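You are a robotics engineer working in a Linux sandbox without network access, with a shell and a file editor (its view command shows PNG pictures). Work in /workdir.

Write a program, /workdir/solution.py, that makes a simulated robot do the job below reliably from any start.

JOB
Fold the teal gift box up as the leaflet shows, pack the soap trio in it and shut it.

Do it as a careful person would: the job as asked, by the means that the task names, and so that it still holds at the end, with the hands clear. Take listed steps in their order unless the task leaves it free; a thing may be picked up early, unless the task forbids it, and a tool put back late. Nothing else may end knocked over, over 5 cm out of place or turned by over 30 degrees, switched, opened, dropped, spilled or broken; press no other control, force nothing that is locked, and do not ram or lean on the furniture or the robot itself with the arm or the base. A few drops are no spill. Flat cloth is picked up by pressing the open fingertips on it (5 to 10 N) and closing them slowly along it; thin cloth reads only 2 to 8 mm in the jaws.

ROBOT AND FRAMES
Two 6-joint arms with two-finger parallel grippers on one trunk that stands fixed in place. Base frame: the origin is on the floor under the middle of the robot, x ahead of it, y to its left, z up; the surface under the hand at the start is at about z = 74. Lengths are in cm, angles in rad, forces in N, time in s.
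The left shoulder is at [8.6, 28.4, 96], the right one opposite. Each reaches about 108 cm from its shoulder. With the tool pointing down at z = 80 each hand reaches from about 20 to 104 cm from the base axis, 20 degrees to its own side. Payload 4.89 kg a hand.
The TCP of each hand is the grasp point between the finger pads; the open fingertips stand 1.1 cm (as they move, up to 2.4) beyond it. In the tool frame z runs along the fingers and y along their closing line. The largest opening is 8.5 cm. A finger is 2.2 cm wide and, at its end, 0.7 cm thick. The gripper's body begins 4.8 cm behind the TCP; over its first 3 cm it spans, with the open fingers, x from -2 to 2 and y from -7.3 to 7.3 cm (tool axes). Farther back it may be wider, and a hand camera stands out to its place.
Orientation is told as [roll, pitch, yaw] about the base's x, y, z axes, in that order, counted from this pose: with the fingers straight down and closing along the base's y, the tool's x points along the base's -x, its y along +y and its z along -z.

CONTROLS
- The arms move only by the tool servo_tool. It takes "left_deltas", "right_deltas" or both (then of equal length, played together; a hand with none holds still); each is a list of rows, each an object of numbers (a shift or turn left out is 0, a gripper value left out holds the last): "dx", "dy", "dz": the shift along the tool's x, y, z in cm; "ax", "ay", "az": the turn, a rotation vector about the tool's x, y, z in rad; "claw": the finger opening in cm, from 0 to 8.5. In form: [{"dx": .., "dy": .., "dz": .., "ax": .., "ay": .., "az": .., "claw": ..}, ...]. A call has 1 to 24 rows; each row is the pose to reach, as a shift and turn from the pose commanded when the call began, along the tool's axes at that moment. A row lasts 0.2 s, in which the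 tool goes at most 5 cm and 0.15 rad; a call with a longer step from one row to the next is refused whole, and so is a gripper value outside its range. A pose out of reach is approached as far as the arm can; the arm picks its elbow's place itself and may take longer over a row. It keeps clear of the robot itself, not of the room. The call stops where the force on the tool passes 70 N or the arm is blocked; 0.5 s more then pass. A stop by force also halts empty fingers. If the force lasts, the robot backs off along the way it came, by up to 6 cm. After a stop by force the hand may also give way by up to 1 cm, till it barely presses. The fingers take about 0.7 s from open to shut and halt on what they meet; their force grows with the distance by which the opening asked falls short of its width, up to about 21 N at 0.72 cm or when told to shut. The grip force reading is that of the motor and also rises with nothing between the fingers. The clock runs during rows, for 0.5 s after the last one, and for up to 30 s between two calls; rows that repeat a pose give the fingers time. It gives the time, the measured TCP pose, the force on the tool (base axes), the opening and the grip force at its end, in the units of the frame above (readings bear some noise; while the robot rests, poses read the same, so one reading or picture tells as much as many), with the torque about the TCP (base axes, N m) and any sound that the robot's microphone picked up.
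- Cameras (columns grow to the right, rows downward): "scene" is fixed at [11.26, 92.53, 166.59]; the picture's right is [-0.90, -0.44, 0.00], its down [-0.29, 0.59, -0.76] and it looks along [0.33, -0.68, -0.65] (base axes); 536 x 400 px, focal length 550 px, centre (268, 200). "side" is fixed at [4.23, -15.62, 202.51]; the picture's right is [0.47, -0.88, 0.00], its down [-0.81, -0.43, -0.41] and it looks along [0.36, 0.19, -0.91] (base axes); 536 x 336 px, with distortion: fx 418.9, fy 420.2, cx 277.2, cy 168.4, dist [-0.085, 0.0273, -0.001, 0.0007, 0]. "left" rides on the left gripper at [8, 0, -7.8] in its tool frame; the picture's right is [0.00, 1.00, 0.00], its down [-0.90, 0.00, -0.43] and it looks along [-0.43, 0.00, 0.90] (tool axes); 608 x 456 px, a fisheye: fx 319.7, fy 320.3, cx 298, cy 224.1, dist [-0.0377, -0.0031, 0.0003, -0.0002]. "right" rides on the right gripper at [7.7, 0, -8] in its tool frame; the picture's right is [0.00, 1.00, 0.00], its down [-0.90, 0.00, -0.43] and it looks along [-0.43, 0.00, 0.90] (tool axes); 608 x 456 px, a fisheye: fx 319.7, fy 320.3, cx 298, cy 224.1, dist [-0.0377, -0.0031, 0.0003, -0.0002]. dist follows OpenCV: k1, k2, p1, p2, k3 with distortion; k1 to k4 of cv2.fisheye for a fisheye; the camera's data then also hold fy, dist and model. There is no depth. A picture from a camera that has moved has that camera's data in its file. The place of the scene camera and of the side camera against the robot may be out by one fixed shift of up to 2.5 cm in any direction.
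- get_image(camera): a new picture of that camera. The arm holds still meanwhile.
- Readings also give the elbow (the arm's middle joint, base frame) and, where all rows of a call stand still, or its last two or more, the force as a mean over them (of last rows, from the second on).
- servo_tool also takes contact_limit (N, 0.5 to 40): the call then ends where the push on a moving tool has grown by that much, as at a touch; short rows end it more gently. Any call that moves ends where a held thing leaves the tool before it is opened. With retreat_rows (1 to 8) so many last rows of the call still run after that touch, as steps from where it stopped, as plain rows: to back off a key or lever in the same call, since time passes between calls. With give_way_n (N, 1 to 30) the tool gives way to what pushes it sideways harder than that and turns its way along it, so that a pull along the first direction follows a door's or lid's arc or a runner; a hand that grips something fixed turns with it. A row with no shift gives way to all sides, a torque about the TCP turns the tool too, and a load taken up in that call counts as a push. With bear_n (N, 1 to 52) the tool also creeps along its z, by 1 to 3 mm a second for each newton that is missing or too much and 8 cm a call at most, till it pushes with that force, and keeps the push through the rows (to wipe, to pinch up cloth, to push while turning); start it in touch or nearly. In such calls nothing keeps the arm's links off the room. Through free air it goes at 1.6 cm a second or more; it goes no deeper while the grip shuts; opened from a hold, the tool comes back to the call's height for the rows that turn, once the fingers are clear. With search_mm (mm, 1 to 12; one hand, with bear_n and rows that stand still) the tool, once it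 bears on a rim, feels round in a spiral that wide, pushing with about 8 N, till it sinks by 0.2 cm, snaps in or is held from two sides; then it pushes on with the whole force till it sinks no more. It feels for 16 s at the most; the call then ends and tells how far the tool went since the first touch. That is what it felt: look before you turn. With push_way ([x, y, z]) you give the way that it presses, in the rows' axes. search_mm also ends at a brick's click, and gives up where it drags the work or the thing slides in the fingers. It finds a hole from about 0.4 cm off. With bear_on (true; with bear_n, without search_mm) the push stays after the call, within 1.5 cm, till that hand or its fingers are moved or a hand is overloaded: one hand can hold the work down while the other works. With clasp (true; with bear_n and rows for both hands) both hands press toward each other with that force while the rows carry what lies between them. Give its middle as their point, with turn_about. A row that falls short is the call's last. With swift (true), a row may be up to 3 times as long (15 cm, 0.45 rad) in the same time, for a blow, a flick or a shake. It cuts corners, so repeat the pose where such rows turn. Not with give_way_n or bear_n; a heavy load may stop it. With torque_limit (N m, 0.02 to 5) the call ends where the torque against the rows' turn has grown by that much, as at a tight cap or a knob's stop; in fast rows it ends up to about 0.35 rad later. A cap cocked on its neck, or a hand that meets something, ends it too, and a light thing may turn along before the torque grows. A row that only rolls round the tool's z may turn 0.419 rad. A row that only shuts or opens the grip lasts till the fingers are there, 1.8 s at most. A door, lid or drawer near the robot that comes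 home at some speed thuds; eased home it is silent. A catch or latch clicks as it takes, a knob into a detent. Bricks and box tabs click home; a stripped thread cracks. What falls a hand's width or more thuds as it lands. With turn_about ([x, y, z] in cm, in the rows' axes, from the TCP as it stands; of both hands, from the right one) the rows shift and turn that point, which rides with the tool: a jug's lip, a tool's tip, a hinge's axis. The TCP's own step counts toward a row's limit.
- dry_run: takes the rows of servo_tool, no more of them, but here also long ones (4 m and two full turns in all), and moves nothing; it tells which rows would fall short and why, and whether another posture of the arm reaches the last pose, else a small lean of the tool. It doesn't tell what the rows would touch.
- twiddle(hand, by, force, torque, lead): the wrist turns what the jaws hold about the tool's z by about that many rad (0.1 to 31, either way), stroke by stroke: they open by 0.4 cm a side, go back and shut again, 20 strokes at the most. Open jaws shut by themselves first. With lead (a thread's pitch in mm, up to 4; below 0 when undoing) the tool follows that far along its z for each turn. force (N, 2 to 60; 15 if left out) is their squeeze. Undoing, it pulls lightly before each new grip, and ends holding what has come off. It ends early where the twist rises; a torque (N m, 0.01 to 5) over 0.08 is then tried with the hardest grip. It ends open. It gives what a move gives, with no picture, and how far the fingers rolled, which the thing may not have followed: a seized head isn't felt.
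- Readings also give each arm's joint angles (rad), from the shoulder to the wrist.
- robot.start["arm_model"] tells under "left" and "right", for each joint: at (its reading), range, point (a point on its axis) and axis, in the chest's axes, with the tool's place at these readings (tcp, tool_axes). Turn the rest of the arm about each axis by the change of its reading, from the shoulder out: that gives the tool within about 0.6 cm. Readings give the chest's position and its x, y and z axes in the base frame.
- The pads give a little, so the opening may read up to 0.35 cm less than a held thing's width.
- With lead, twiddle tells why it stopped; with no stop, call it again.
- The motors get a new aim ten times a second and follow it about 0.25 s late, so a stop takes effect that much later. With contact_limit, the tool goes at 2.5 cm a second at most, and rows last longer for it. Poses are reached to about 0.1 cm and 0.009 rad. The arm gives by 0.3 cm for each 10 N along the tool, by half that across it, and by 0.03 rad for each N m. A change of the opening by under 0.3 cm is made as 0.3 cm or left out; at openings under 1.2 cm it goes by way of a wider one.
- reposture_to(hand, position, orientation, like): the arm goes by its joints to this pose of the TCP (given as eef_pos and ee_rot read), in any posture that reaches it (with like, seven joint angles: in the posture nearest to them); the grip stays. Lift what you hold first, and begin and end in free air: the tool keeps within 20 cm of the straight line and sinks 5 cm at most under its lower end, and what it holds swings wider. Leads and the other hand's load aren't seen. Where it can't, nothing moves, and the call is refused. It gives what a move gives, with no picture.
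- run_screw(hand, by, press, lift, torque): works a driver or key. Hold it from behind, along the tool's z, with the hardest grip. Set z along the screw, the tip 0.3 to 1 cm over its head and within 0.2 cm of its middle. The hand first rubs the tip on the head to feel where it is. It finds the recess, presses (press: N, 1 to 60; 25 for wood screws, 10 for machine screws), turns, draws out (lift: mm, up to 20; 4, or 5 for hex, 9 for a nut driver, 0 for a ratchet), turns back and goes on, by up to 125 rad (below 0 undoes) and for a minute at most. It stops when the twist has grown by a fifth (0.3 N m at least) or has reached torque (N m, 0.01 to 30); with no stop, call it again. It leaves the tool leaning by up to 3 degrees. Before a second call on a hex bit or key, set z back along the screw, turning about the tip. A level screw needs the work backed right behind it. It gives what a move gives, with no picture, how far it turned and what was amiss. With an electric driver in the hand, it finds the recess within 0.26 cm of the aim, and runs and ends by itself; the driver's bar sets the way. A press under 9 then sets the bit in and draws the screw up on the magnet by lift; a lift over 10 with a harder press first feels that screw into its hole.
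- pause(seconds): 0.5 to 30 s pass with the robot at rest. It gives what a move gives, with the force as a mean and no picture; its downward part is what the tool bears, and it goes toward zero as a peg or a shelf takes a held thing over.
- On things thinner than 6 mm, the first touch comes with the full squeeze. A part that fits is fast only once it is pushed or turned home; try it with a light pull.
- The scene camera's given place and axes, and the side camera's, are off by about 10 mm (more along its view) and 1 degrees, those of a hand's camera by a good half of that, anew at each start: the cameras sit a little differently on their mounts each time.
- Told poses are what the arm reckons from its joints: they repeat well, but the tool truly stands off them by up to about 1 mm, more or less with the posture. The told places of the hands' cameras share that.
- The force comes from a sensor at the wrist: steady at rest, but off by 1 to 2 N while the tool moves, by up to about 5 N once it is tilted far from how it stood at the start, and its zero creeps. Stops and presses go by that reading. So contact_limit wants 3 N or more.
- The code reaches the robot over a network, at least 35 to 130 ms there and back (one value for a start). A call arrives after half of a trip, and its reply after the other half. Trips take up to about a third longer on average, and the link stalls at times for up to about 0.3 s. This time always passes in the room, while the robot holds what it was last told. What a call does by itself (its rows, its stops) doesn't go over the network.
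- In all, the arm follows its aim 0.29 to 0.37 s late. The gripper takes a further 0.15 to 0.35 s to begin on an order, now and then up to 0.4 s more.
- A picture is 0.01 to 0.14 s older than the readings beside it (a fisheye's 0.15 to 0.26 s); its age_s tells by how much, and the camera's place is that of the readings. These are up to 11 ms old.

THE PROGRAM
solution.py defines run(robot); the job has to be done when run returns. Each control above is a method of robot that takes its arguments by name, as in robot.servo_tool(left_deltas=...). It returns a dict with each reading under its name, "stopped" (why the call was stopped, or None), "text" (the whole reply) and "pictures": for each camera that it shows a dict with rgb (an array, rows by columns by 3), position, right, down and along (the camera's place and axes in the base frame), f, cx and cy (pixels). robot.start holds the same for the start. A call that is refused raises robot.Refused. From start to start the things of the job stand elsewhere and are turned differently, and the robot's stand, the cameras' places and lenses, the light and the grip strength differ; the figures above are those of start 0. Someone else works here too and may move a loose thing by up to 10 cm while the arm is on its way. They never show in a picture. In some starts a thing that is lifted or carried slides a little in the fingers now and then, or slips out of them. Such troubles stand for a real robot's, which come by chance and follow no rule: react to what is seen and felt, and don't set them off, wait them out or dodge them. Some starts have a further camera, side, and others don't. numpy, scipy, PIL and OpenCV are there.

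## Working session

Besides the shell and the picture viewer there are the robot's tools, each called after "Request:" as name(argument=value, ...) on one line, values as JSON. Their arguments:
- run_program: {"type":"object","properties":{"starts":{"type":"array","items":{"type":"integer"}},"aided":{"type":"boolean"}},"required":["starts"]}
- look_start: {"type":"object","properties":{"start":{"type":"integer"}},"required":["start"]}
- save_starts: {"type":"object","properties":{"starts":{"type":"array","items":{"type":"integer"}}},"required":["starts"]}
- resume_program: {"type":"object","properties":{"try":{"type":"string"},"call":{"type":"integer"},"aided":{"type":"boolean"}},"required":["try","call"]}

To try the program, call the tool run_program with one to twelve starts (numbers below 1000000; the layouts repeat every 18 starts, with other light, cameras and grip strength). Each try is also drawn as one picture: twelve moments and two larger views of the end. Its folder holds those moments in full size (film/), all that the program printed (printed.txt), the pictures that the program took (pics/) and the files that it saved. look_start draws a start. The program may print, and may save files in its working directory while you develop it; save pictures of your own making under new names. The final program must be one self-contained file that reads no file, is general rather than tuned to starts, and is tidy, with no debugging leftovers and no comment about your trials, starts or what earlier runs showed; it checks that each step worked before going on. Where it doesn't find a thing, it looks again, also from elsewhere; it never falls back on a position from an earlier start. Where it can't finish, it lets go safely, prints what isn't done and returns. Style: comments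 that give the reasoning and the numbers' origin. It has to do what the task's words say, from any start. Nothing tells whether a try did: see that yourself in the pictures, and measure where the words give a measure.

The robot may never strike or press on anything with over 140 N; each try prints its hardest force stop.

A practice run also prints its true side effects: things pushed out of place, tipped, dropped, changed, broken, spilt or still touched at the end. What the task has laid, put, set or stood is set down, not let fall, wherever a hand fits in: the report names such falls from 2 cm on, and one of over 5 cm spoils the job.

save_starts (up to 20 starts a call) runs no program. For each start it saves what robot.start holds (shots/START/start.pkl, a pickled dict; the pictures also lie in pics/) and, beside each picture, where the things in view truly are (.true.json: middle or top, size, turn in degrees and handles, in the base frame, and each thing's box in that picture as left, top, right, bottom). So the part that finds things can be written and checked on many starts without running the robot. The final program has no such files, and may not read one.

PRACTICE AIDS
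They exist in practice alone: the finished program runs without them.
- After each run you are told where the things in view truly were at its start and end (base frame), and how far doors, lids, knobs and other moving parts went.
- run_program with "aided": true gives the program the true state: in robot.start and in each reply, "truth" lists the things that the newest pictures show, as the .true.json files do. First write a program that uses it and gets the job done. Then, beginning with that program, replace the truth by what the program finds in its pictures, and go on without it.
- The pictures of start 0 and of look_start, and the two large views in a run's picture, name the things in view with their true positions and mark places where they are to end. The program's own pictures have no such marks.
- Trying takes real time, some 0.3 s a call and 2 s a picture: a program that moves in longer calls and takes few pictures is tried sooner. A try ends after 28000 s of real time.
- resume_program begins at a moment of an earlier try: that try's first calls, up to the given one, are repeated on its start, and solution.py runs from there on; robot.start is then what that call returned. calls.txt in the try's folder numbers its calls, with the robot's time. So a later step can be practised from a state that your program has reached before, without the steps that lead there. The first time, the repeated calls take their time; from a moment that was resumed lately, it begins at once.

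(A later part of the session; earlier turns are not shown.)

```bash
cd /workdir && ls && wc -l lib.py && sed -n 1,420p lib.py
```

```text
__pycache__
cam.py
e1.py
geo.py
lib.py
ll.sh
mk.sh
mont.py
pics
runs
shots
solution.py
start0
t.py
tt.sh
v
830 lib.py
import math
import numpy as np
from scipy.spatial.transform import Rotation as Ro
np.set_printoptions(suppress=True)
def log(*a):
    with open('log.txt','a') as f: print(*a,file=f)
R0=np.diag([-1.,1,-1])
HANDS=('left','right')
def rot(rpy): return Ro.from_euler('xyz',rpy).as_matrix()@R0
def A(*a): return np.array(a,float)
def unit(v): v=np.array(v,float); return v/np.linalg.norm(v)
def rv(axis,deg): return Ro.from_rotvec(unit(axis)*math.radians(deg)).as_matrix()
def frame(z,y):
    z=unit(z); y=np.array(y,float); y=unit(y-z*(y@z)); return np.column_stack([np.cross(y,z),y,z])
def framex(z,x):
    z=unit(z); x=np.array(x,float); x=unit(x-z*(x@z)); return np.column_stack([x,np.cross(z,x),z])
SHORT={'front wall':'F','back wall':'B','left front ear':'LFe','right front ear':'RFe','left back ear':'LBe','right back ear':'RBe',
 'left outer wall':'Lo','left wall top':'Lt','left inner wall':'Li','right outer wall':'Ro','right wall top':'Rt','right inner wall':'Ri',
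 'lid':'lid','left lid wing':'Lw','right lid wing':'Rw','tuck flap':'tuck'}
class Rig:
    def __init__(s,robot):
        s.robot=robot; s.r=robot.start; s.n=0
        s.p={h:A(*s.r[h+'_eef_pos']) for h in HANDS}
        s.R={h:rot(s.r[h+'_ee_rot']) for h in HANDS}
        s.claw={h:float(min(8.5,s.r[h+'_width'])) for h in HANDS}
        s.O=A(0,0,0); s.M=np.eye(3); s.T={}
        if 'truth' in s.r: s.take_truth(s.r)
    def take_truth(s,r):
        tr=r['truth']; tr=tr['things'] if isinstance(tr,dict) else tr
        s.new={t['name'].replace('teal gift box ',''):t for t in tr}
        s.T.update(s.new)
    def true_frame(s):
        b=s.T['teal gift box']; c=A(*b['centre']); a=math.radians(b['yaw'])
        loc={'front wall':(0,-5.65),'back wall':(0,5.65),'left outer wall':(-9.32,0),'right outer wall':(9.32,0),'teal gift box':(0,0)}
        P=[];Q=[]
        for k,v in loc.items():
            if k in s.new: P.append(v); Q.append(s.new[k].get('pivot',s.new[k]['centre'])[:2])
        if 'back wall' in s.new and abs(s.new['back wall']['now'])<1 and 'tuck flap' in s.new and abs(s.new.get('lid',{'now':9})['now'])<1:
            P.append((0,21.92)); Q.append(s.new['tuck flap']['pivot'][:2])
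        P=np.array(P);Q=np.array(Q)
        if len(P)>=3:
            p=P-P.mean(0);q=Q-Q.mean(0)
            a=math.atan2((p[:,0]*q[:,1]-p[:,1]*q[:,0]).sum(),(p*q).sum())
        s.M=rv((0,0,1),math.degrees(a))
        o=Q.mean(0)-s.M[:2,:2]@P.mean(0) if len(P) else c[:2]
        s.O=A(o[0],o[1],74.0)
    def look(s,tag='',cams=('side',)):
        N={}
        for c in cams:
            r=s.robot.get_image(camera=c); s.n+=1
            if 'truth' in r: s.take_truth(r); N.update(s.new)
        s.new=N
        b=N.get('teal gift box')
        log(f'[{s.n}] LOOK {tag}:',(b['centre'],b['yaw'],b['tilt']) if b else None,' '.join(f"{v}={N[k]['now']:.0f}" for k,v in SHORT.items() if k in N))
        return r
    def meas(s,h): return s.M.T@(A(*s.r[h+'_eef_pos'])-s.O), s.M.T@rot(s.r[h+'_ee_rot'])
    def cmd(s,h): return s.M.T@(s.p[h]-s.O), s.M.T@s.R[h]
    def force(s,h): return s.M.T@A(*s.r[h+'_contact_force'])
    def show(s,tag='',hands=HANDS):
        o=f'[{s.n}] {tag}'
        for h in hands:
            p,R=s.meas(h); c,Rc=s.cmd(h)
            o+=f" | {h[0]} p={p.round(2)} e={(p-c).round(2)} er={np.linalg.norm(Ro.from_matrix(R@Rc.T).as_rotvec()):.3f} F={s.force(h).round(1)} w={s.r[h+'_width']}"
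        extra=[l for l in s.r['text'].split('\n') if not l.startswith(('clock','left','right','chest'))]
        log(o,(s.r['stopped'] or '')[:60],[e[:200] for e in extra if not e.startswith('stopped')] or '')
    def sync(s,h):
        s.p[h]=A(*s.r[h+'_eef_pos']); s.R[h]=rot(s.r[h+'_ee_rot'])
    def play(s,tracks,again=0,**kw):
        n=max(len(t) for t in tracks.values())
        for i in range(0,n,24):
            args={};last={}
            for h,t in tracks.items():
                rows=[]
                for k in range(i,min(n,i+24)):
                    p,R,c=t[min(k,len(t)-1)]
                    p=s.O+s.M@p; R=s.M@R
                    d=s.R[h].T@(p-s.p[h]); w=Ro.from_matrix(s.R[h].T@R).as_rotvec()
                    row=dict(zip(('dx','dy','dz','ax','ay','az'),map(float,np.r_[d,w])))
                    if c is not None: row['claw']=float(c); s.claw[h]=c
                    rows.append(row)
                args[h+'_deltas']=rows; last[h]=(p,R)
            s.r=s.robot.servo_tool(**args,**kw); s.n+=1
            for h in tracks: s.p[h],s.R[h]=last[h]
            if heard(s): log('   ',heard(s))
            if s.r['stopped'] or 'bear_n' in kw:
                for h in tracks: s.sync(h)
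            if s.r['stopped']:
                if 'contact_limit' not in kw: log('   STOP',s.r['stopped'][:250])
                if 'left the tool' in s.r['stopped'] and again<4:
                    k=i+int(s.r['stopped'].split('row ')[1].split()[0].strip(':,'))-1
                    return s.play({h:t[min(k,len(t)-1):] for h,t in tracks.items()},again+1,**kw)
                return False
        return True
    def path(s,h,ways,step=3.0,turn=0.12):
        p0,Ra=s.cmd(h); out=[]
        for w in ways:
            p=A(*w[0]); R=w[1] if len(w)>1 and w[1] is not None else Ra; c=w[2] if len(w)>2 else None
            dv=Ro.from_matrix(R@Ra.T).as_rotvec()
            n=max(1,math.ceil(max(np.linalg.norm(p-p0)/step,np.linalg.norm(dv)/turn)-1e-6))
            for k in range(1,n+1): out.append((p0+(p-p0)*k/n,Ro.from_rotvec(dv*k/n).as_matrix()@Ra,c))
            p0,Ra=p,R
        return out
    def go(s,h,*ways,step=3.0,turn=0.12,**kw):
        return s.play({h:s.path(h,ways,step,turn)},**kw)
    def go2(s,L,Rr,step=3.0,turn=0.12,**kw):
        return s.play({'left':s.path('left',L,step,turn),'right':s.path('right',Rr,step,turn)},**kw)
    def wait(s,t=0.5):
        s.r=s.robot.pause(seconds=t); s.n+=1
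def tipz(w): return 2.36-5.657+math.sqrt(5.7**2-(w/2-0.7)**2)
def at(pt,R,loc): return A(*pt)-R@A(*loc)
U,V,Z=np.eye(3)
D=frame((0,0,-1),(-1,0,0))

def tip_pts(w=0):
    t=tipz(w); P=[]
    for sg in (-1,1):
        for x in (-1.1,1.1):
            P+=[(x,sg*w/2,t),(x,sg*(w/2+.4),t-.03),(x,sg*(w/2+1.2),t-.76)]
    return np.array(P)
def low(R,w=0):
    P=tip_pts(w)@R.T; z=P[:,2]; m=z<z.min()+0.02
    return P[m].mean(0)
def hold(g,h,uv,R,n=10,z=0.28,w=0):
    p=A(uv[0],uv[1],z)-low(R,w)
    g.go(h,(p+0.15*Z,R,w),step=1.5)
    g.go(h,(p+0.15*Z,R),(p+0.15*Z,R),bear_n=n,bear_on=True,push_way=[float(x) for x in R.T@-Z])
def hook(inw,t):
    t=math.radians(t); return frame(-Z*math.cos(t)+inw*math.sin(t),-inw*math.cos(t)-Z*math.sin(t))
def angles(g,thr=.4): return ' '.join(f"{v}={g.new[k]['now']:.0f}" for k,v in SHORT.items() if k in g.new and abs(g.new[k]['now'])>thr)
def scoop(g,h,edge,inw,N,L,angs,flip=1,dbg=None):
    R=framex(-Z,-inw*flip); e=(-1.1*flip,0,2.36); E=A(edge[0],edge[1],0)
    g.go(h,(at(E-inw*.7+4*Z,R,e),R,0),(at(E-inw*.7+.5*Z,R,e),R,0))
    g.go(h,(at(E-inw*.7-.5*Z,R,e),R),step=.1,contact_limit=3)
    p=g.cmd(h)[0]; log('scoop z',p[2].round(2))
    p=p+inw*.7
    g.go(h,(p,R),(p,R),(p,R),(p,R),bear_n=N,push_way=[float(x) for x in R.T@inw],bear_on=True)
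    a0=0
    for a in angs:
        t0,t1=math.radians(a0),math.radians(a); tm=(t0+t1)/2
        d=L*(inw*(math.cos(t0)-math.cos(t1))+Z*(math.sin(t1)-math.sin(t0)))
        way=inw*math.cos(tm)-Z*math.sin(tm)
        g.go(h,(g.cmd(h)[0]+d,R),step=.2,bear_n=N,push_way=[float(x) for x in R.T@way],bear_on=True)
        F=-g.force(h); q=g.meas(h)[0]-p
        if dbg: g.take_truth(g.robot.get_image(camera=dbg))
        way=inw*math.cos(t1)-Z*math.sin(t1); up=inw*math.sin(t1)+Z*math.cos(t1)
        log('  a %d adv %.2f dz %.2f C %.1f T %.1f'%(a,q@inw,q[2],F@way,F@up),angles(g) if dbg else '')
        a0=a
        if F@way<2: break
    g.go(h,(g.cmd(h)[0]-inw*2+Z*1.5,R))

# ---------------- second generation helpers
def tilt(R,**k):
    for a,d in k.items(): R=rv({'u':U,'v':V,'z':Z}[a[0]],d)@R
    return R
def cs(a): return math.cos(math.radians(a)),math.sin(math.radians(a))
def side_of(h): return 1 if h=='right' else -1
def other(h): return 'left' if h=='right' else 'right'
def fl(v): return [float(x) for x in v]
def _sync(s,h):
    R=rot(s.r[h+'_ee_rot']); F=R.T@(A(*s.r[h+'_contact_force'])-s.bias[h])
    s.p[h]=A(*s.r[h+'_eef_pos'])-R@(F*A(.015,.015,.03))
Rig.bias={'left':np.zeros(3),'right':np.zeros(3)}
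Rig.sync=_sync
def tare(g,h):
    g.bias[h]=A(*g.r[h+'_contact_force']); g.p[h]=A(*g.r[h+'_eef_pos']); g.R[h]=rot(g.r[h+'_ee_rot'])
def net(g,h): return g.M.T@(A(*g.r[h+'_contact_force'])-g.bias[h])
def bear(g,h,ways,n,way,**kw):
    R=g.cmd(h)[1]; b=-(g.M.T@g.bias[h])@way
    return g.go(h,*ways,bear_n=float(np.clip(n+b,1,52)),push_way=fl(R.T@way),bear_on=True,**kw)
def press(g,h,uv,R,n=30,w=0,z=.28):
    p=A(uv[0],uv[1],z)-low(R,w)
    g.go(h,(p+.6*Z,R,w),(p+.6*Z,R,w),step=2); tare(g,h)
    g.go(h,(p+.05*Z,R),step=.3)
    bear(g,h,[(p+.05*Z,R)]*4,n,-Z)
def rise(g,h,d=3.,way=None):
    p,R=g.cmd(h); g.go(h,(p+d*(Z if way is None else way),R),step=2); tare(g,h)
def home(g,*hs):
    P={h:[((side_of(h)*22,0,20),D)] for h in hs}
    g.play({h:g.path(h,P[h],4,.14) for h in hs})
    for h in hs: tare(g,h)
def scoop2(g,h,edge,inw,N,L,angs,flip=1,w=0,dbg=None):
    R=framex(-Z,-inw*flip); e=(-1.1*flip,0,tipz(w)); E=A(edge[0],edge[1],0)
    g.go(h,(at(E-inw*.8+6*Z,R,e),R,w),(at(E-inw*.8+.6*Z,R,e),R,w),(at(E-inw*.8+.6*Z,R,e),R,w)); tare(g,h)
    g.go(h,(at(E-inw*.8-.5*Z,R,e),R),step=.1,contact_limit=3)
    p=g.meas(h)[0]; log('scoop z',(p[2]-tipz(w)).round(2),net(g,h).round(1))
    z=p[2]; p=at(E-inw*.1,R,e); p[2]=z-.3
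    g.go(h,(p,R),step=.4)
    bear(g,h,[(p,R)]*6,N,inw); p=g.meas(h)[0]; log(' edge at',((p+R@e-E)@inw).round(2),'z',(p[2]-tipz(w)).round(2),net(g,h).round(1))
    a0=0
    for a in angs:
        c0,s0=cs(a0); c1,s1=cs(a); cm,sm=cs((a+a0)/2)
        bear(g,h,[(g.cmd(h)[0]+L*(inw*(c0-c1)+Z*(s1-s0)),R)],N if a0<20 else N*.7,inw*cm-Z*sm,step=.25)
        F=-net(g,h); q=g.meas(h)[0]-p
        if dbg: g.take_truth(g.robot.get_image(camera=dbg)); g.n+=1
        log('  a %d adv %.2f dz %.2f C %.1f T %.1f'%(a,q@inw,q[2],F@(inw*c1-Z*s1),F@(inw*s1+Z*c1)),angles(g) if dbg else '')
        a0=a
    return R,e,p+R@e
def setframe(g,O,yaw): g.O=A(*O); g.M=rv(Z,yaw)
def park(g,xy):
    t=g.T['soap trio']; c=A(*t['centre'][:2],74); y=(t['yaw']+180)%180-180
    setframe(g,c,y); h='right'
    g.go(h,((0,0,14),D@rv(Z,90),8.5),step=4,turn=.14)
def drag(g,O,yaw,n=8):
    P={h:A(side_of(h)*12,0,.28+tipz(0)) for h in HANDS}
    g.play({h:g.path(h,[(P[h]+10*Z,D,0),(P[h]+.6*Z,D,0),(P[h]+.6*Z,D,0)],4,.14) for h in HANDS})
    for h in HANDS: tare(g,h)
    g.play({h:[(P[h],D,0)]*4 for h in HANDS},bear_n=n); g.show('drag0')
    y0=math.degrees(math.atan2(g.M[1,0],g.M[0,0])); d=g.M.T@(A(*O)-g.O); k=int(max(abs(yaw-y0)/2.5,np.linalg.norm(d)/.8,2))
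    P={h:g.cmd(h)[0] for h in HANDS}
    g.play({h:[(rv(Z,(yaw-y0)*f)@P[h]+d*f,rv(Z,(yaw-y0)*f)@D,0) for f in np.arange(1,k+1)/k] for h in HANDS},bear_n=n); g.show('drag1')
    g.play({h:g.path(h,[(g.cmd(h)[0]+8*Z,)]) for h in HANDS})
    for h in HANDS: tare(g,h)
    setframe(g,O,yaw)
DS=tilt(D,z=90)   # camera to the right, fingers closing along v
def grab_soap(g):
    t=g.T['soap trio']; O,M=g.O,g.M; y=(t['yaw']+180)%180-180
    setframe(g,(*t['centre'][:2],74),y); h='right'
    g.go(h,((0,0,14),DS,8.5),((0,0,2.7),DS),step=4,turn=.14)
    g.go(h,((0,0,2.7),DS,0)); g.show('soap',[h]); g.go(h,((0,0,4),DS),step=1)
    g.O,g.M=O,M
def resume(robot,cams=('side',)):
    g=Rig(robot)
    for h in HANDS: g.sync(h)
    g.look('resume',cams); g.true_frame(); return g
def peek(g,tag,h=None,cam='side'):
    g.take_truth(g.robot.get_image(camera=cam)); g.n+=1
    log(f'[{g.n}]',tag,(g.meas(h)[0].round(2),net(g,h).round(1)) if h else '',angles(g))
TIP=2.36
def lean(yaw,t,d):
    """tool turned by yaw from D (camera direction: 0 front, 90 right), body leaning t deg toward direction d (same scale)"""
    c,s=cs(d); return rv(np.cross(Z,A(s,-c,0)),t)@rv(Z,yaw)@D
def mirror(ways,s):
    if s>0: return ways
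    S=np.diag([-1.,1,1]); Y=np.diag([1.,-1,1])
    return [(S@A(*w[0]),S@w[1]@Y)+tuple(w[2:]) for w in ways]
def tipat(pt,R,w=0): return (A(*pt)-R[:,2]*tipz(w),R,w)
def back_push():
    W=[]
    for th,r,t,k in ((40,20.9,20,1.5),(55,20.9,25,2),(70,20.9,25,3),(85,17,25,0),(100,14,25,0),(115,11,25,0),(130,9,20,0),(145,8,10,0),(160,7,0,0),(173,7,0,0)):
        c,s=cs(th); R=lean(0,t,180); n=A(0,s,-c)*.14
        e=(1.1,0,TIP-k); W.append((at(A(0,5.65+r*c,.14+r*s)+n,R,e),R,0,th))
    return W
def front_push():
    W=[]
    for th,r in ((25,5.3),(50,5.3),(75,5.3),(90,4.3),(110,4.3),(130,4.3),(150,4.3),(165,4.3),(177,4.3)):
        c,s=cs(th); n=A(0,-s,-c)*.14; P=A(2.6,-5.63-r*c,.14+r*s)+n
        if th<90: P[2]=min(P[2]-1.2,3.8)
        W.append((at(P,D,(-1.1,0,TIP)),D,0,th))
    return W
def ear_push(sv):
    W=[]
    for ph,du,dv in ((0,3.7,-2.6),(0,3.7,-1.3),(35,3.8,.5),(65,2.9,2.3),(90,1.4,3.2),(120,-.5,3.6),(150,-2.3,3.2),(170,-3.4,1.9),(178,-3.6,1.0)):
        if sv<0: R=D
        else: R=lean(np.interp(ph,(0,90,180),(130,85,0)),np.interp(ph,(0,90,180),(35,30,22)),np.interp(ph,(0,90,180),(130,85,0)))
        W.append(tipat((8.99+du,sv*(5.64-dv),1.9),R)+(ph,))
    return W
def hold_at(g,h,uv,R,n=35,w=0,via=None):
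    p=A(*uv,.28)-low(R,w)
    g.go(h,(p+7*Z,R,w),step=4,turn=.14); press(g,h,uv,R,n,w)
def do_tuck(g,dbg=None):
    h='right'
    hold_at(g,"left",(-3,16),lean(0,45,-75),45); g.show('hold',['left'])
    g.go(h,((16,26,12),D,0),step=4,turn=.14)
    R,e,E=scoop3(g,h,(0,26.55),-V,20,4.6,flip=-1)
    v0=E[1]-4.63
    g.go(h,(at((0,v0+1.8,3.1),R,e),R),(at((0,v0-.9,3.1),R,e),R),step=.7); peek(g,'tuck',h)
    g.go(h,((0,v0+5,7),R),((12,24,14),R)); peek(g,'tuck rest',h)
    return v0
def do_lift(g,v0):
    h='right'
    rise(g,'left',5); hold_at(g,'left',(-2,-2),lean(0,45,-70),35); g.show('hold',['left'])
    P=A(0,v0,3.1)
    g.go(h,(P+9*Z+.4*V,DS,8.5),(P+.4*V,DS),step=3,turn=.14); tare(g,h)
    g.go(h,(P+.2*V,DS,6),(P+.1*V,DS,4),(P,DS,2),(P,DS,0),(P,DS,0),(P,DS,0)); g.show('pinched',[h]); peek(g,'pinched',h)
    C=A(0,v0-16.27,.14); loc=(0,0,2.96)
    for th in (10,20,35,50,70,85,100):
        c,s=cs(th); R=tilt(DS,u=max(0,th-85)); r=16.27+.1+th*.003
        g.go(h,(at(C+r*A(0,c,s),R,loc),R),step=1); peek(g,'lift%d'%th,h)
    g.wait(5)
    c,s=cs(70); g.go(h,(at(C+16.4*A(0,c,s),DS,loc),DS),step=1); p=g.cmd(h)[0]
    g.go(h,(p,DS,8.5),(p,DS,8.5),(p+7*Z,DS)); peek(g,'let go',h)
def scoop3(g,h,edge,inw,N,L,flip=1,w=0,top=48):
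    R=framex(-Z,-inw*flip); e=(-1.1*flip,0,tipz(w)); E=A(edge[0],edge[1],0); z=None
    for k in range(3):
        g.go(h,(at(E-inw*.8+(6 if k==0 else 4)*Z,R,e),R,w),(at(E-inw*.8+.5*Z,R,e),R,w),(at(E-inw*.8+.5*Z,R,e),R,w),turn=.14); tare(g,h)
        if z is None:
            g.go(h,(at(E-inw*.8-.5*Z,R,e),R),step=.1,contact_limit=3); z=g.meas(h)[0][2]
        p=at(E-inw*.8,R,e); p[2]=z-.3
        g.go(h,(p,R),(p+.7*inw,R),step=.4); p=p+.7*inw
        bear(g,h,[(p,R)]*5,N,inw); p=g.meas(h)[0]; log(' edge at',((p+R@e-E)@inw).round(2),'z',round(z-tipz(w),2),(p[2]-tipz(w)).round(2),net(g,h).round(1))
        a0=0; ok=True
        for a in (16,32,top):
            c0,s0=cs(a0); c1,s1=cs(a); cm,sm=cs((a+a0)/2)
            bear(g,h,[(g.cmd(h)[0]+L*(inw*(c0-c1)+Z*(s1-s0))+Z*(.2 if a0==0 else 0),R)],N if a<40 else .8*N,inw*cm-Z*sm,step=.35)
            F=-net(g,h); q=g.meas(h)[0]-p
            log('  a %d adv %.2f dz %.2f C %.1f T %.1f'%(a,q@inw,q[2],F@(inw*c1-Z*s1),F@(inw*s1+Z*c1))); a0=a
            if F@inw<2: ok=False; break
        if ok: return R,e,p+R@e
        g.go(h,(g.cmd(h)[0]+2*Z,R)); N+=3
    raise RuntimeError('scoop')
def ways(W): return [w[:3] for w in W]
def do_front(g):
    h='right'
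    p,R=g.cmd('left'); bear(g,'left',[(p,R)]*2,10,-Z); p=g.cmd('left')[0]
    bear(g,'left',[(p+6.5*V,R)],10,-Z,step=1); rise(g,'left',4)
    g.go(h,((16,-8,22),D,3),step=4,turn=.14)
    g.look('dragged',('side','right')); g.true_frame()
    hold_at(g,'left',(-1.5,3),lean(0,42,-105),45); g.show('hold',['left'])
    g.go(h,((10,-13,10),D,3),step=4,turn=.14)
    R,e,E=scoop3(g,h,(0,-10.93),V,21,5.3,w=3)
    v0=E[1]+5.3
    g.go(h,(at((0,v0-1.9,3.5),R,e),R),step=.7); peek(g,'front',h)
    g.go(h,((0,v0-8,7),R),((14,-10,14),R,0)); peek(g,'front rest',h)
def side_hold(g,h,n=25):
    s=side_of(h); R=lean(90*s,20,90*s)
    hold_at(g,h,(17.9*s,0),R,n,6)
def do_walls(g,t=5):
    h='right'
    rise(g,'left',8); g.go('left',((-14,0,16),)); side_hold(g,'left')
    W=ways(back_push()); p=W[0][0]
    g.go(h,((20,10,24),D,0),((14,p[1]+1,22),W[0][1]),((0,p[1]+1,22),),(p+V,),step=4,turn=.14); tare(g,h)
    for k in (slice(0,3),slice(3,6),slice(6,9),slice(9,10)):
        g.go(h,*W[k],step=1.2); peek(g,'back',h)
    g.wait(t); peek(g,'held',h)
    g.go(h,*W[::-1][1:7],step=2); g.go(h,(g.cmd(h)[0]+A(0,6,10),),((18,8,26),D),step=3); peek(g,'back rest',h)
    W=ways(front_push()); p=W[0][0]
    g.go(h,((12,-12,14),D,0),(p+A(0,-1.2,4),),(p-1.2*V,),step=4,turn=.14); tare(g,h)
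    for k in (slice(0,4),slice(4,7),slice(7,9)):
        g.go(h,*W[k],step=.8); peek(g,'front',h)
    g.wait(t); peek(g,'held',h)
    g.go(h,*W[::-1][1:6],step=1.5); g.go(h,(g.cmd(h)[0]+A(0,-3,2),),((14,-10,12),D),step=3); peek(g,'front rest',h)
def lidpose(C,th,dr=.25):
    c,s=cs(th); R=tilt(DS,u=max(0,th-85)*.5)
    return (at(C+(16.27+dr)*A(0,c,s),R,(0,0,2.96)),R)
def do_lift(g,v0):
    h='right'
    rise(g,'left',5); hold_at(g,'left',(-2,-2),lean(0,45,-75),35)
    P=A(0,v0,3.1)
    g.go(h,(P+9*Z+.4*V,DS,8.5),(P+.4*V,DS),step=3,turn=.14); tare(g,h)
    g.go(h,(P+.2*V,DS,6),(P+.1*V,DS,4),(P,DS,2),(P,DS,0),(P,DS,0),(P,DS,0)); g.show('pinched',[h])
    C=A(0,v0-16.27,.14)
    g.go(h,*[lidpose(C,th) for th in range(5,91,5)],step=1.5); peek(g,'lift',h)
    g.go(h,*[lidpose(C,th,.1) for th in range(80,45,-10)],step=3); peek(g,'neutral',h)
    rise(g,'left',3); g.go('left',((-14,-2,8),)); side_hold(g,'left'); peek(g,'side hold',h)
    g.go(h,*[lidpose(C,th) for th in range(55,121,5)],step=1.5); peek(g,'120',h)
    g.go(h,*[lidpose(C,th) for th in (125,130,135,140,143)],step=1.5); peek(g,'143',h)
    g.wait(5); peek(g,'held',h)
    g.go(h,*[lidpose(C,th,.1) for th in range(135,74,-10)],step=3); p,R=g.cmd(h)
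    g.go(h,(p,R,8.5),(p,R,8.5),(p+7*Z,R)); peek(g,'let go',h)
    p,R=g.cmd('left'); bear(g,'left',[(p,R)]*2,10,-Z); p=g.cmd('left')[0]
    bear(g,'left',[(p+10*V,R)],10,-Z,step=1.5); rise(g,'left',4)
    g.go(h,((16,-2,27),DS,0),((16,-8,22),D,0),step=4,turn=.14)
    g.look('dragged',('side','right')); g.true_frame()
def scoop4(g,h,edge,inw,N,L,R,top=48):
    """R: tool with a vertical side face toward inw"""
    e=R.T@low(R); e[0]=1.1*np.sign(R[:,0]@inw); E=A(edge[0],edge[1],0); z=None
    for k in range(3):
        g.go(h,(at(E-inw*.8+(6 if k==0 else 4)*Z,R,e),R,0),(at(E-inw*.8+.5*Z,R,e),R),(at(E-inw*.8+.5*Z,R,e),R),turn=.14); tare(g,h)
        if z is None:
            g.go(h,(at(E-inw*.8-.5*Z,R,e),R),step=.1,contact_limit=3); z=g.meas(h)[0][2]
        p=at(E-inw*.8,R,e); p[2]=z-.3
        g.go(h,(p,R),(p+.7*inw,R),step=.4); p=p+.7*inw
        bear(g,h,[(p,R)]*5,N,inw); p=g.meas(h)[0]; log(' edge at',((p+R@e-E)@inw).round(2),'z',round(z+(R@e)[2],2),(p+R@e)[2].round(2),net(g,h).round(1))
        a0=0; ok=True
        for a in (16,32,top):
            c0,s0=cs(a0); c1,s1=cs(a); cm,sm=cs((a+a0)/2)
            bear(g,h,[(g.cmd(h)[0]+L*(inw*(c0-c1)+Z*(s1-s0))+Z*(.1 if a0==0 else 0),R)],N if a<40 else .8*N,inw*cm-Z*sm,step=.35)
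            F=-net(g,h); q=g.meas(h)[0]-p
            log('  a %d adv %.2f dz %.2f C %.1f T %.1f'%(a,q@inw,q[2],F@(inw*c1-Z*s1),F@(inw*s1+Z*c1))); a0=a
            if F@inw<2: ok=False; break
        if ok: return e,p+R@e
        g.go(h,(g.cmd(h)[0]+2*Z,R)); N+=3
    raise RuntimeError('scoop')
RF=lean(0,20,90); HF=lean(0,42,-90); HFP=(.5,1.5)
def front_ways(v0,e):
    W=[]
    for th,r in ((70,3.2),(90,3.6),(110,4.0),(125,4.2),(135,4.2),(143,4.2)):
        c,s=cs(th); W.append((at(A(2.7,v0-r*c-.14*s,.14+r*s-.14*c)+(V*-.6 if th==70 else 0),RF,e),RF,0,th))
    return W
def do_front(g):
    h='right'
    hold_at(g,'left',HFP,HF,45); g.show('hold',['left'])
    g.go(h,((10,-13,10),RF,0),step=4,turn=.14)
    e,E=scoop4(g,h,(2.7,-10.93),V,21,5.3,RF)
    W=ways(front_ways(E[1]+5.3,e))
    g.go(h,*W[:3],step=.7); peek(g,'front',h)
    g.go(h,*W[3:],step=.7); peek(g,'front',h); g.wait(5); peek(g,'held',h)
    g.go(h,*W[::-1][1:],step=1.5); g.go(h,((4,-12,7),),((14,-12,12),)); peek(g,'front rest',h)
def scoop5(g,h,edge,inw,N,L,R,w=0,top=44):
    """R: tool with a vertical side face toward inw"""
    e=R.T@low(R,w); e[0]=1.1*np.sign(R[:,0]@inw); E=A(edge[0],edge[1],0)
    g.go(h,(at(E-inw*.8+6*Z,R,e),R,w),(at(E-inw*.8+.5*Z,R,e),R),(at(E-inw*.8+.5*Z,R,e),R),turn=.14); tare(g,h)
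    g.go(h,(at(E-inw*.8-.5*Z,R,e),R),step=.1,contact_limit=3); z=g.meas(h)[0][2]
    p=at(E-inw*.8,R,e); p[2]=z-.3
    g.go(h,(p,R),(p+.7*inw,R),step=.4); p=p+.7*inw
    bear(g,h,[(p,R)]*5,N,inw); p=g.meas(h)[0]; log(' edge at',((p+R@e-E)@inw).round(2),'z',round(z+(R@e)[2],2),(p+R@e)[2].round(2),net(g,h).round(1))
    p0=p+inw*.015*N
    g.go(h,*[(p0+L*(inw*(1-cs(a)[0])+Z*cs(a)[1])+inw*.004*a,R) for a in range(4,top+1,4)],step=.5)
    log('  scooped',(g.meas(h)[0]-p).round(2),net(g,h).round(1))
    return e,p+R@e
def do_front(g):
    h='right'
    g.go(h,((10,-13,10),RF,0),step=4,turn=.14)
    e,E=scoop5(g,h,(2.7,-10.93),V,20,5.3,RF)
    W=ways(front_ways(E[1]+5.3,e))
    g.go(h,*W[:3],step=.7); peek(g,'front',h)
    g.go(h,*W[3:],step=.7); peek(g,'front',h); g.wait(5); peek(g,'held',h)
    g.go(h,*W[::-1][1:],step=1.5); g.go(h,((4,-12,7),),((14,-12,12),)); peek(g,'front rest',h)
def HS(h): s=side_of(h); return lean(90*s,35,90*s)
def floor_hold(g,h,n=30,u=2):
    s=side_of(h); R=HS(h); p=A(u*s,0,.28)-low(R)
    g.go(h,(p-R[:,2]*14+2*Z,R,0),(p-R[:,2]*4+2*Z,R),step=4,turn=.14); press(g,h,(u*s,0),R,n)
def floor_leave(g,h):
    p,R=g.cmd(h); g.go(h,(p+2*Z,R),(p-R[:,2]*12+4*Z,R),step=4); tare(g,h)
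def ear_ways(sv,wall,top=170):
    """right-hand side; finger tip round the ear's hinge"""
    W=[]; z=1.9; H=A(8.99,sv*(5.64+(z+.5)*cs(wall)[0]/cs(wall)[1]),z)
    for ph in (-25,0,30,60,90,120,145,top):
        c,s=cs(ph); r=np.interp(ph,(0,60,120),(4.1,3.6,3.4)); d=A(c,-sv*s,0); n=A(s,sv*c,0)
        f=lambda *v:np.interp(ph,(0,90,170),v)
```

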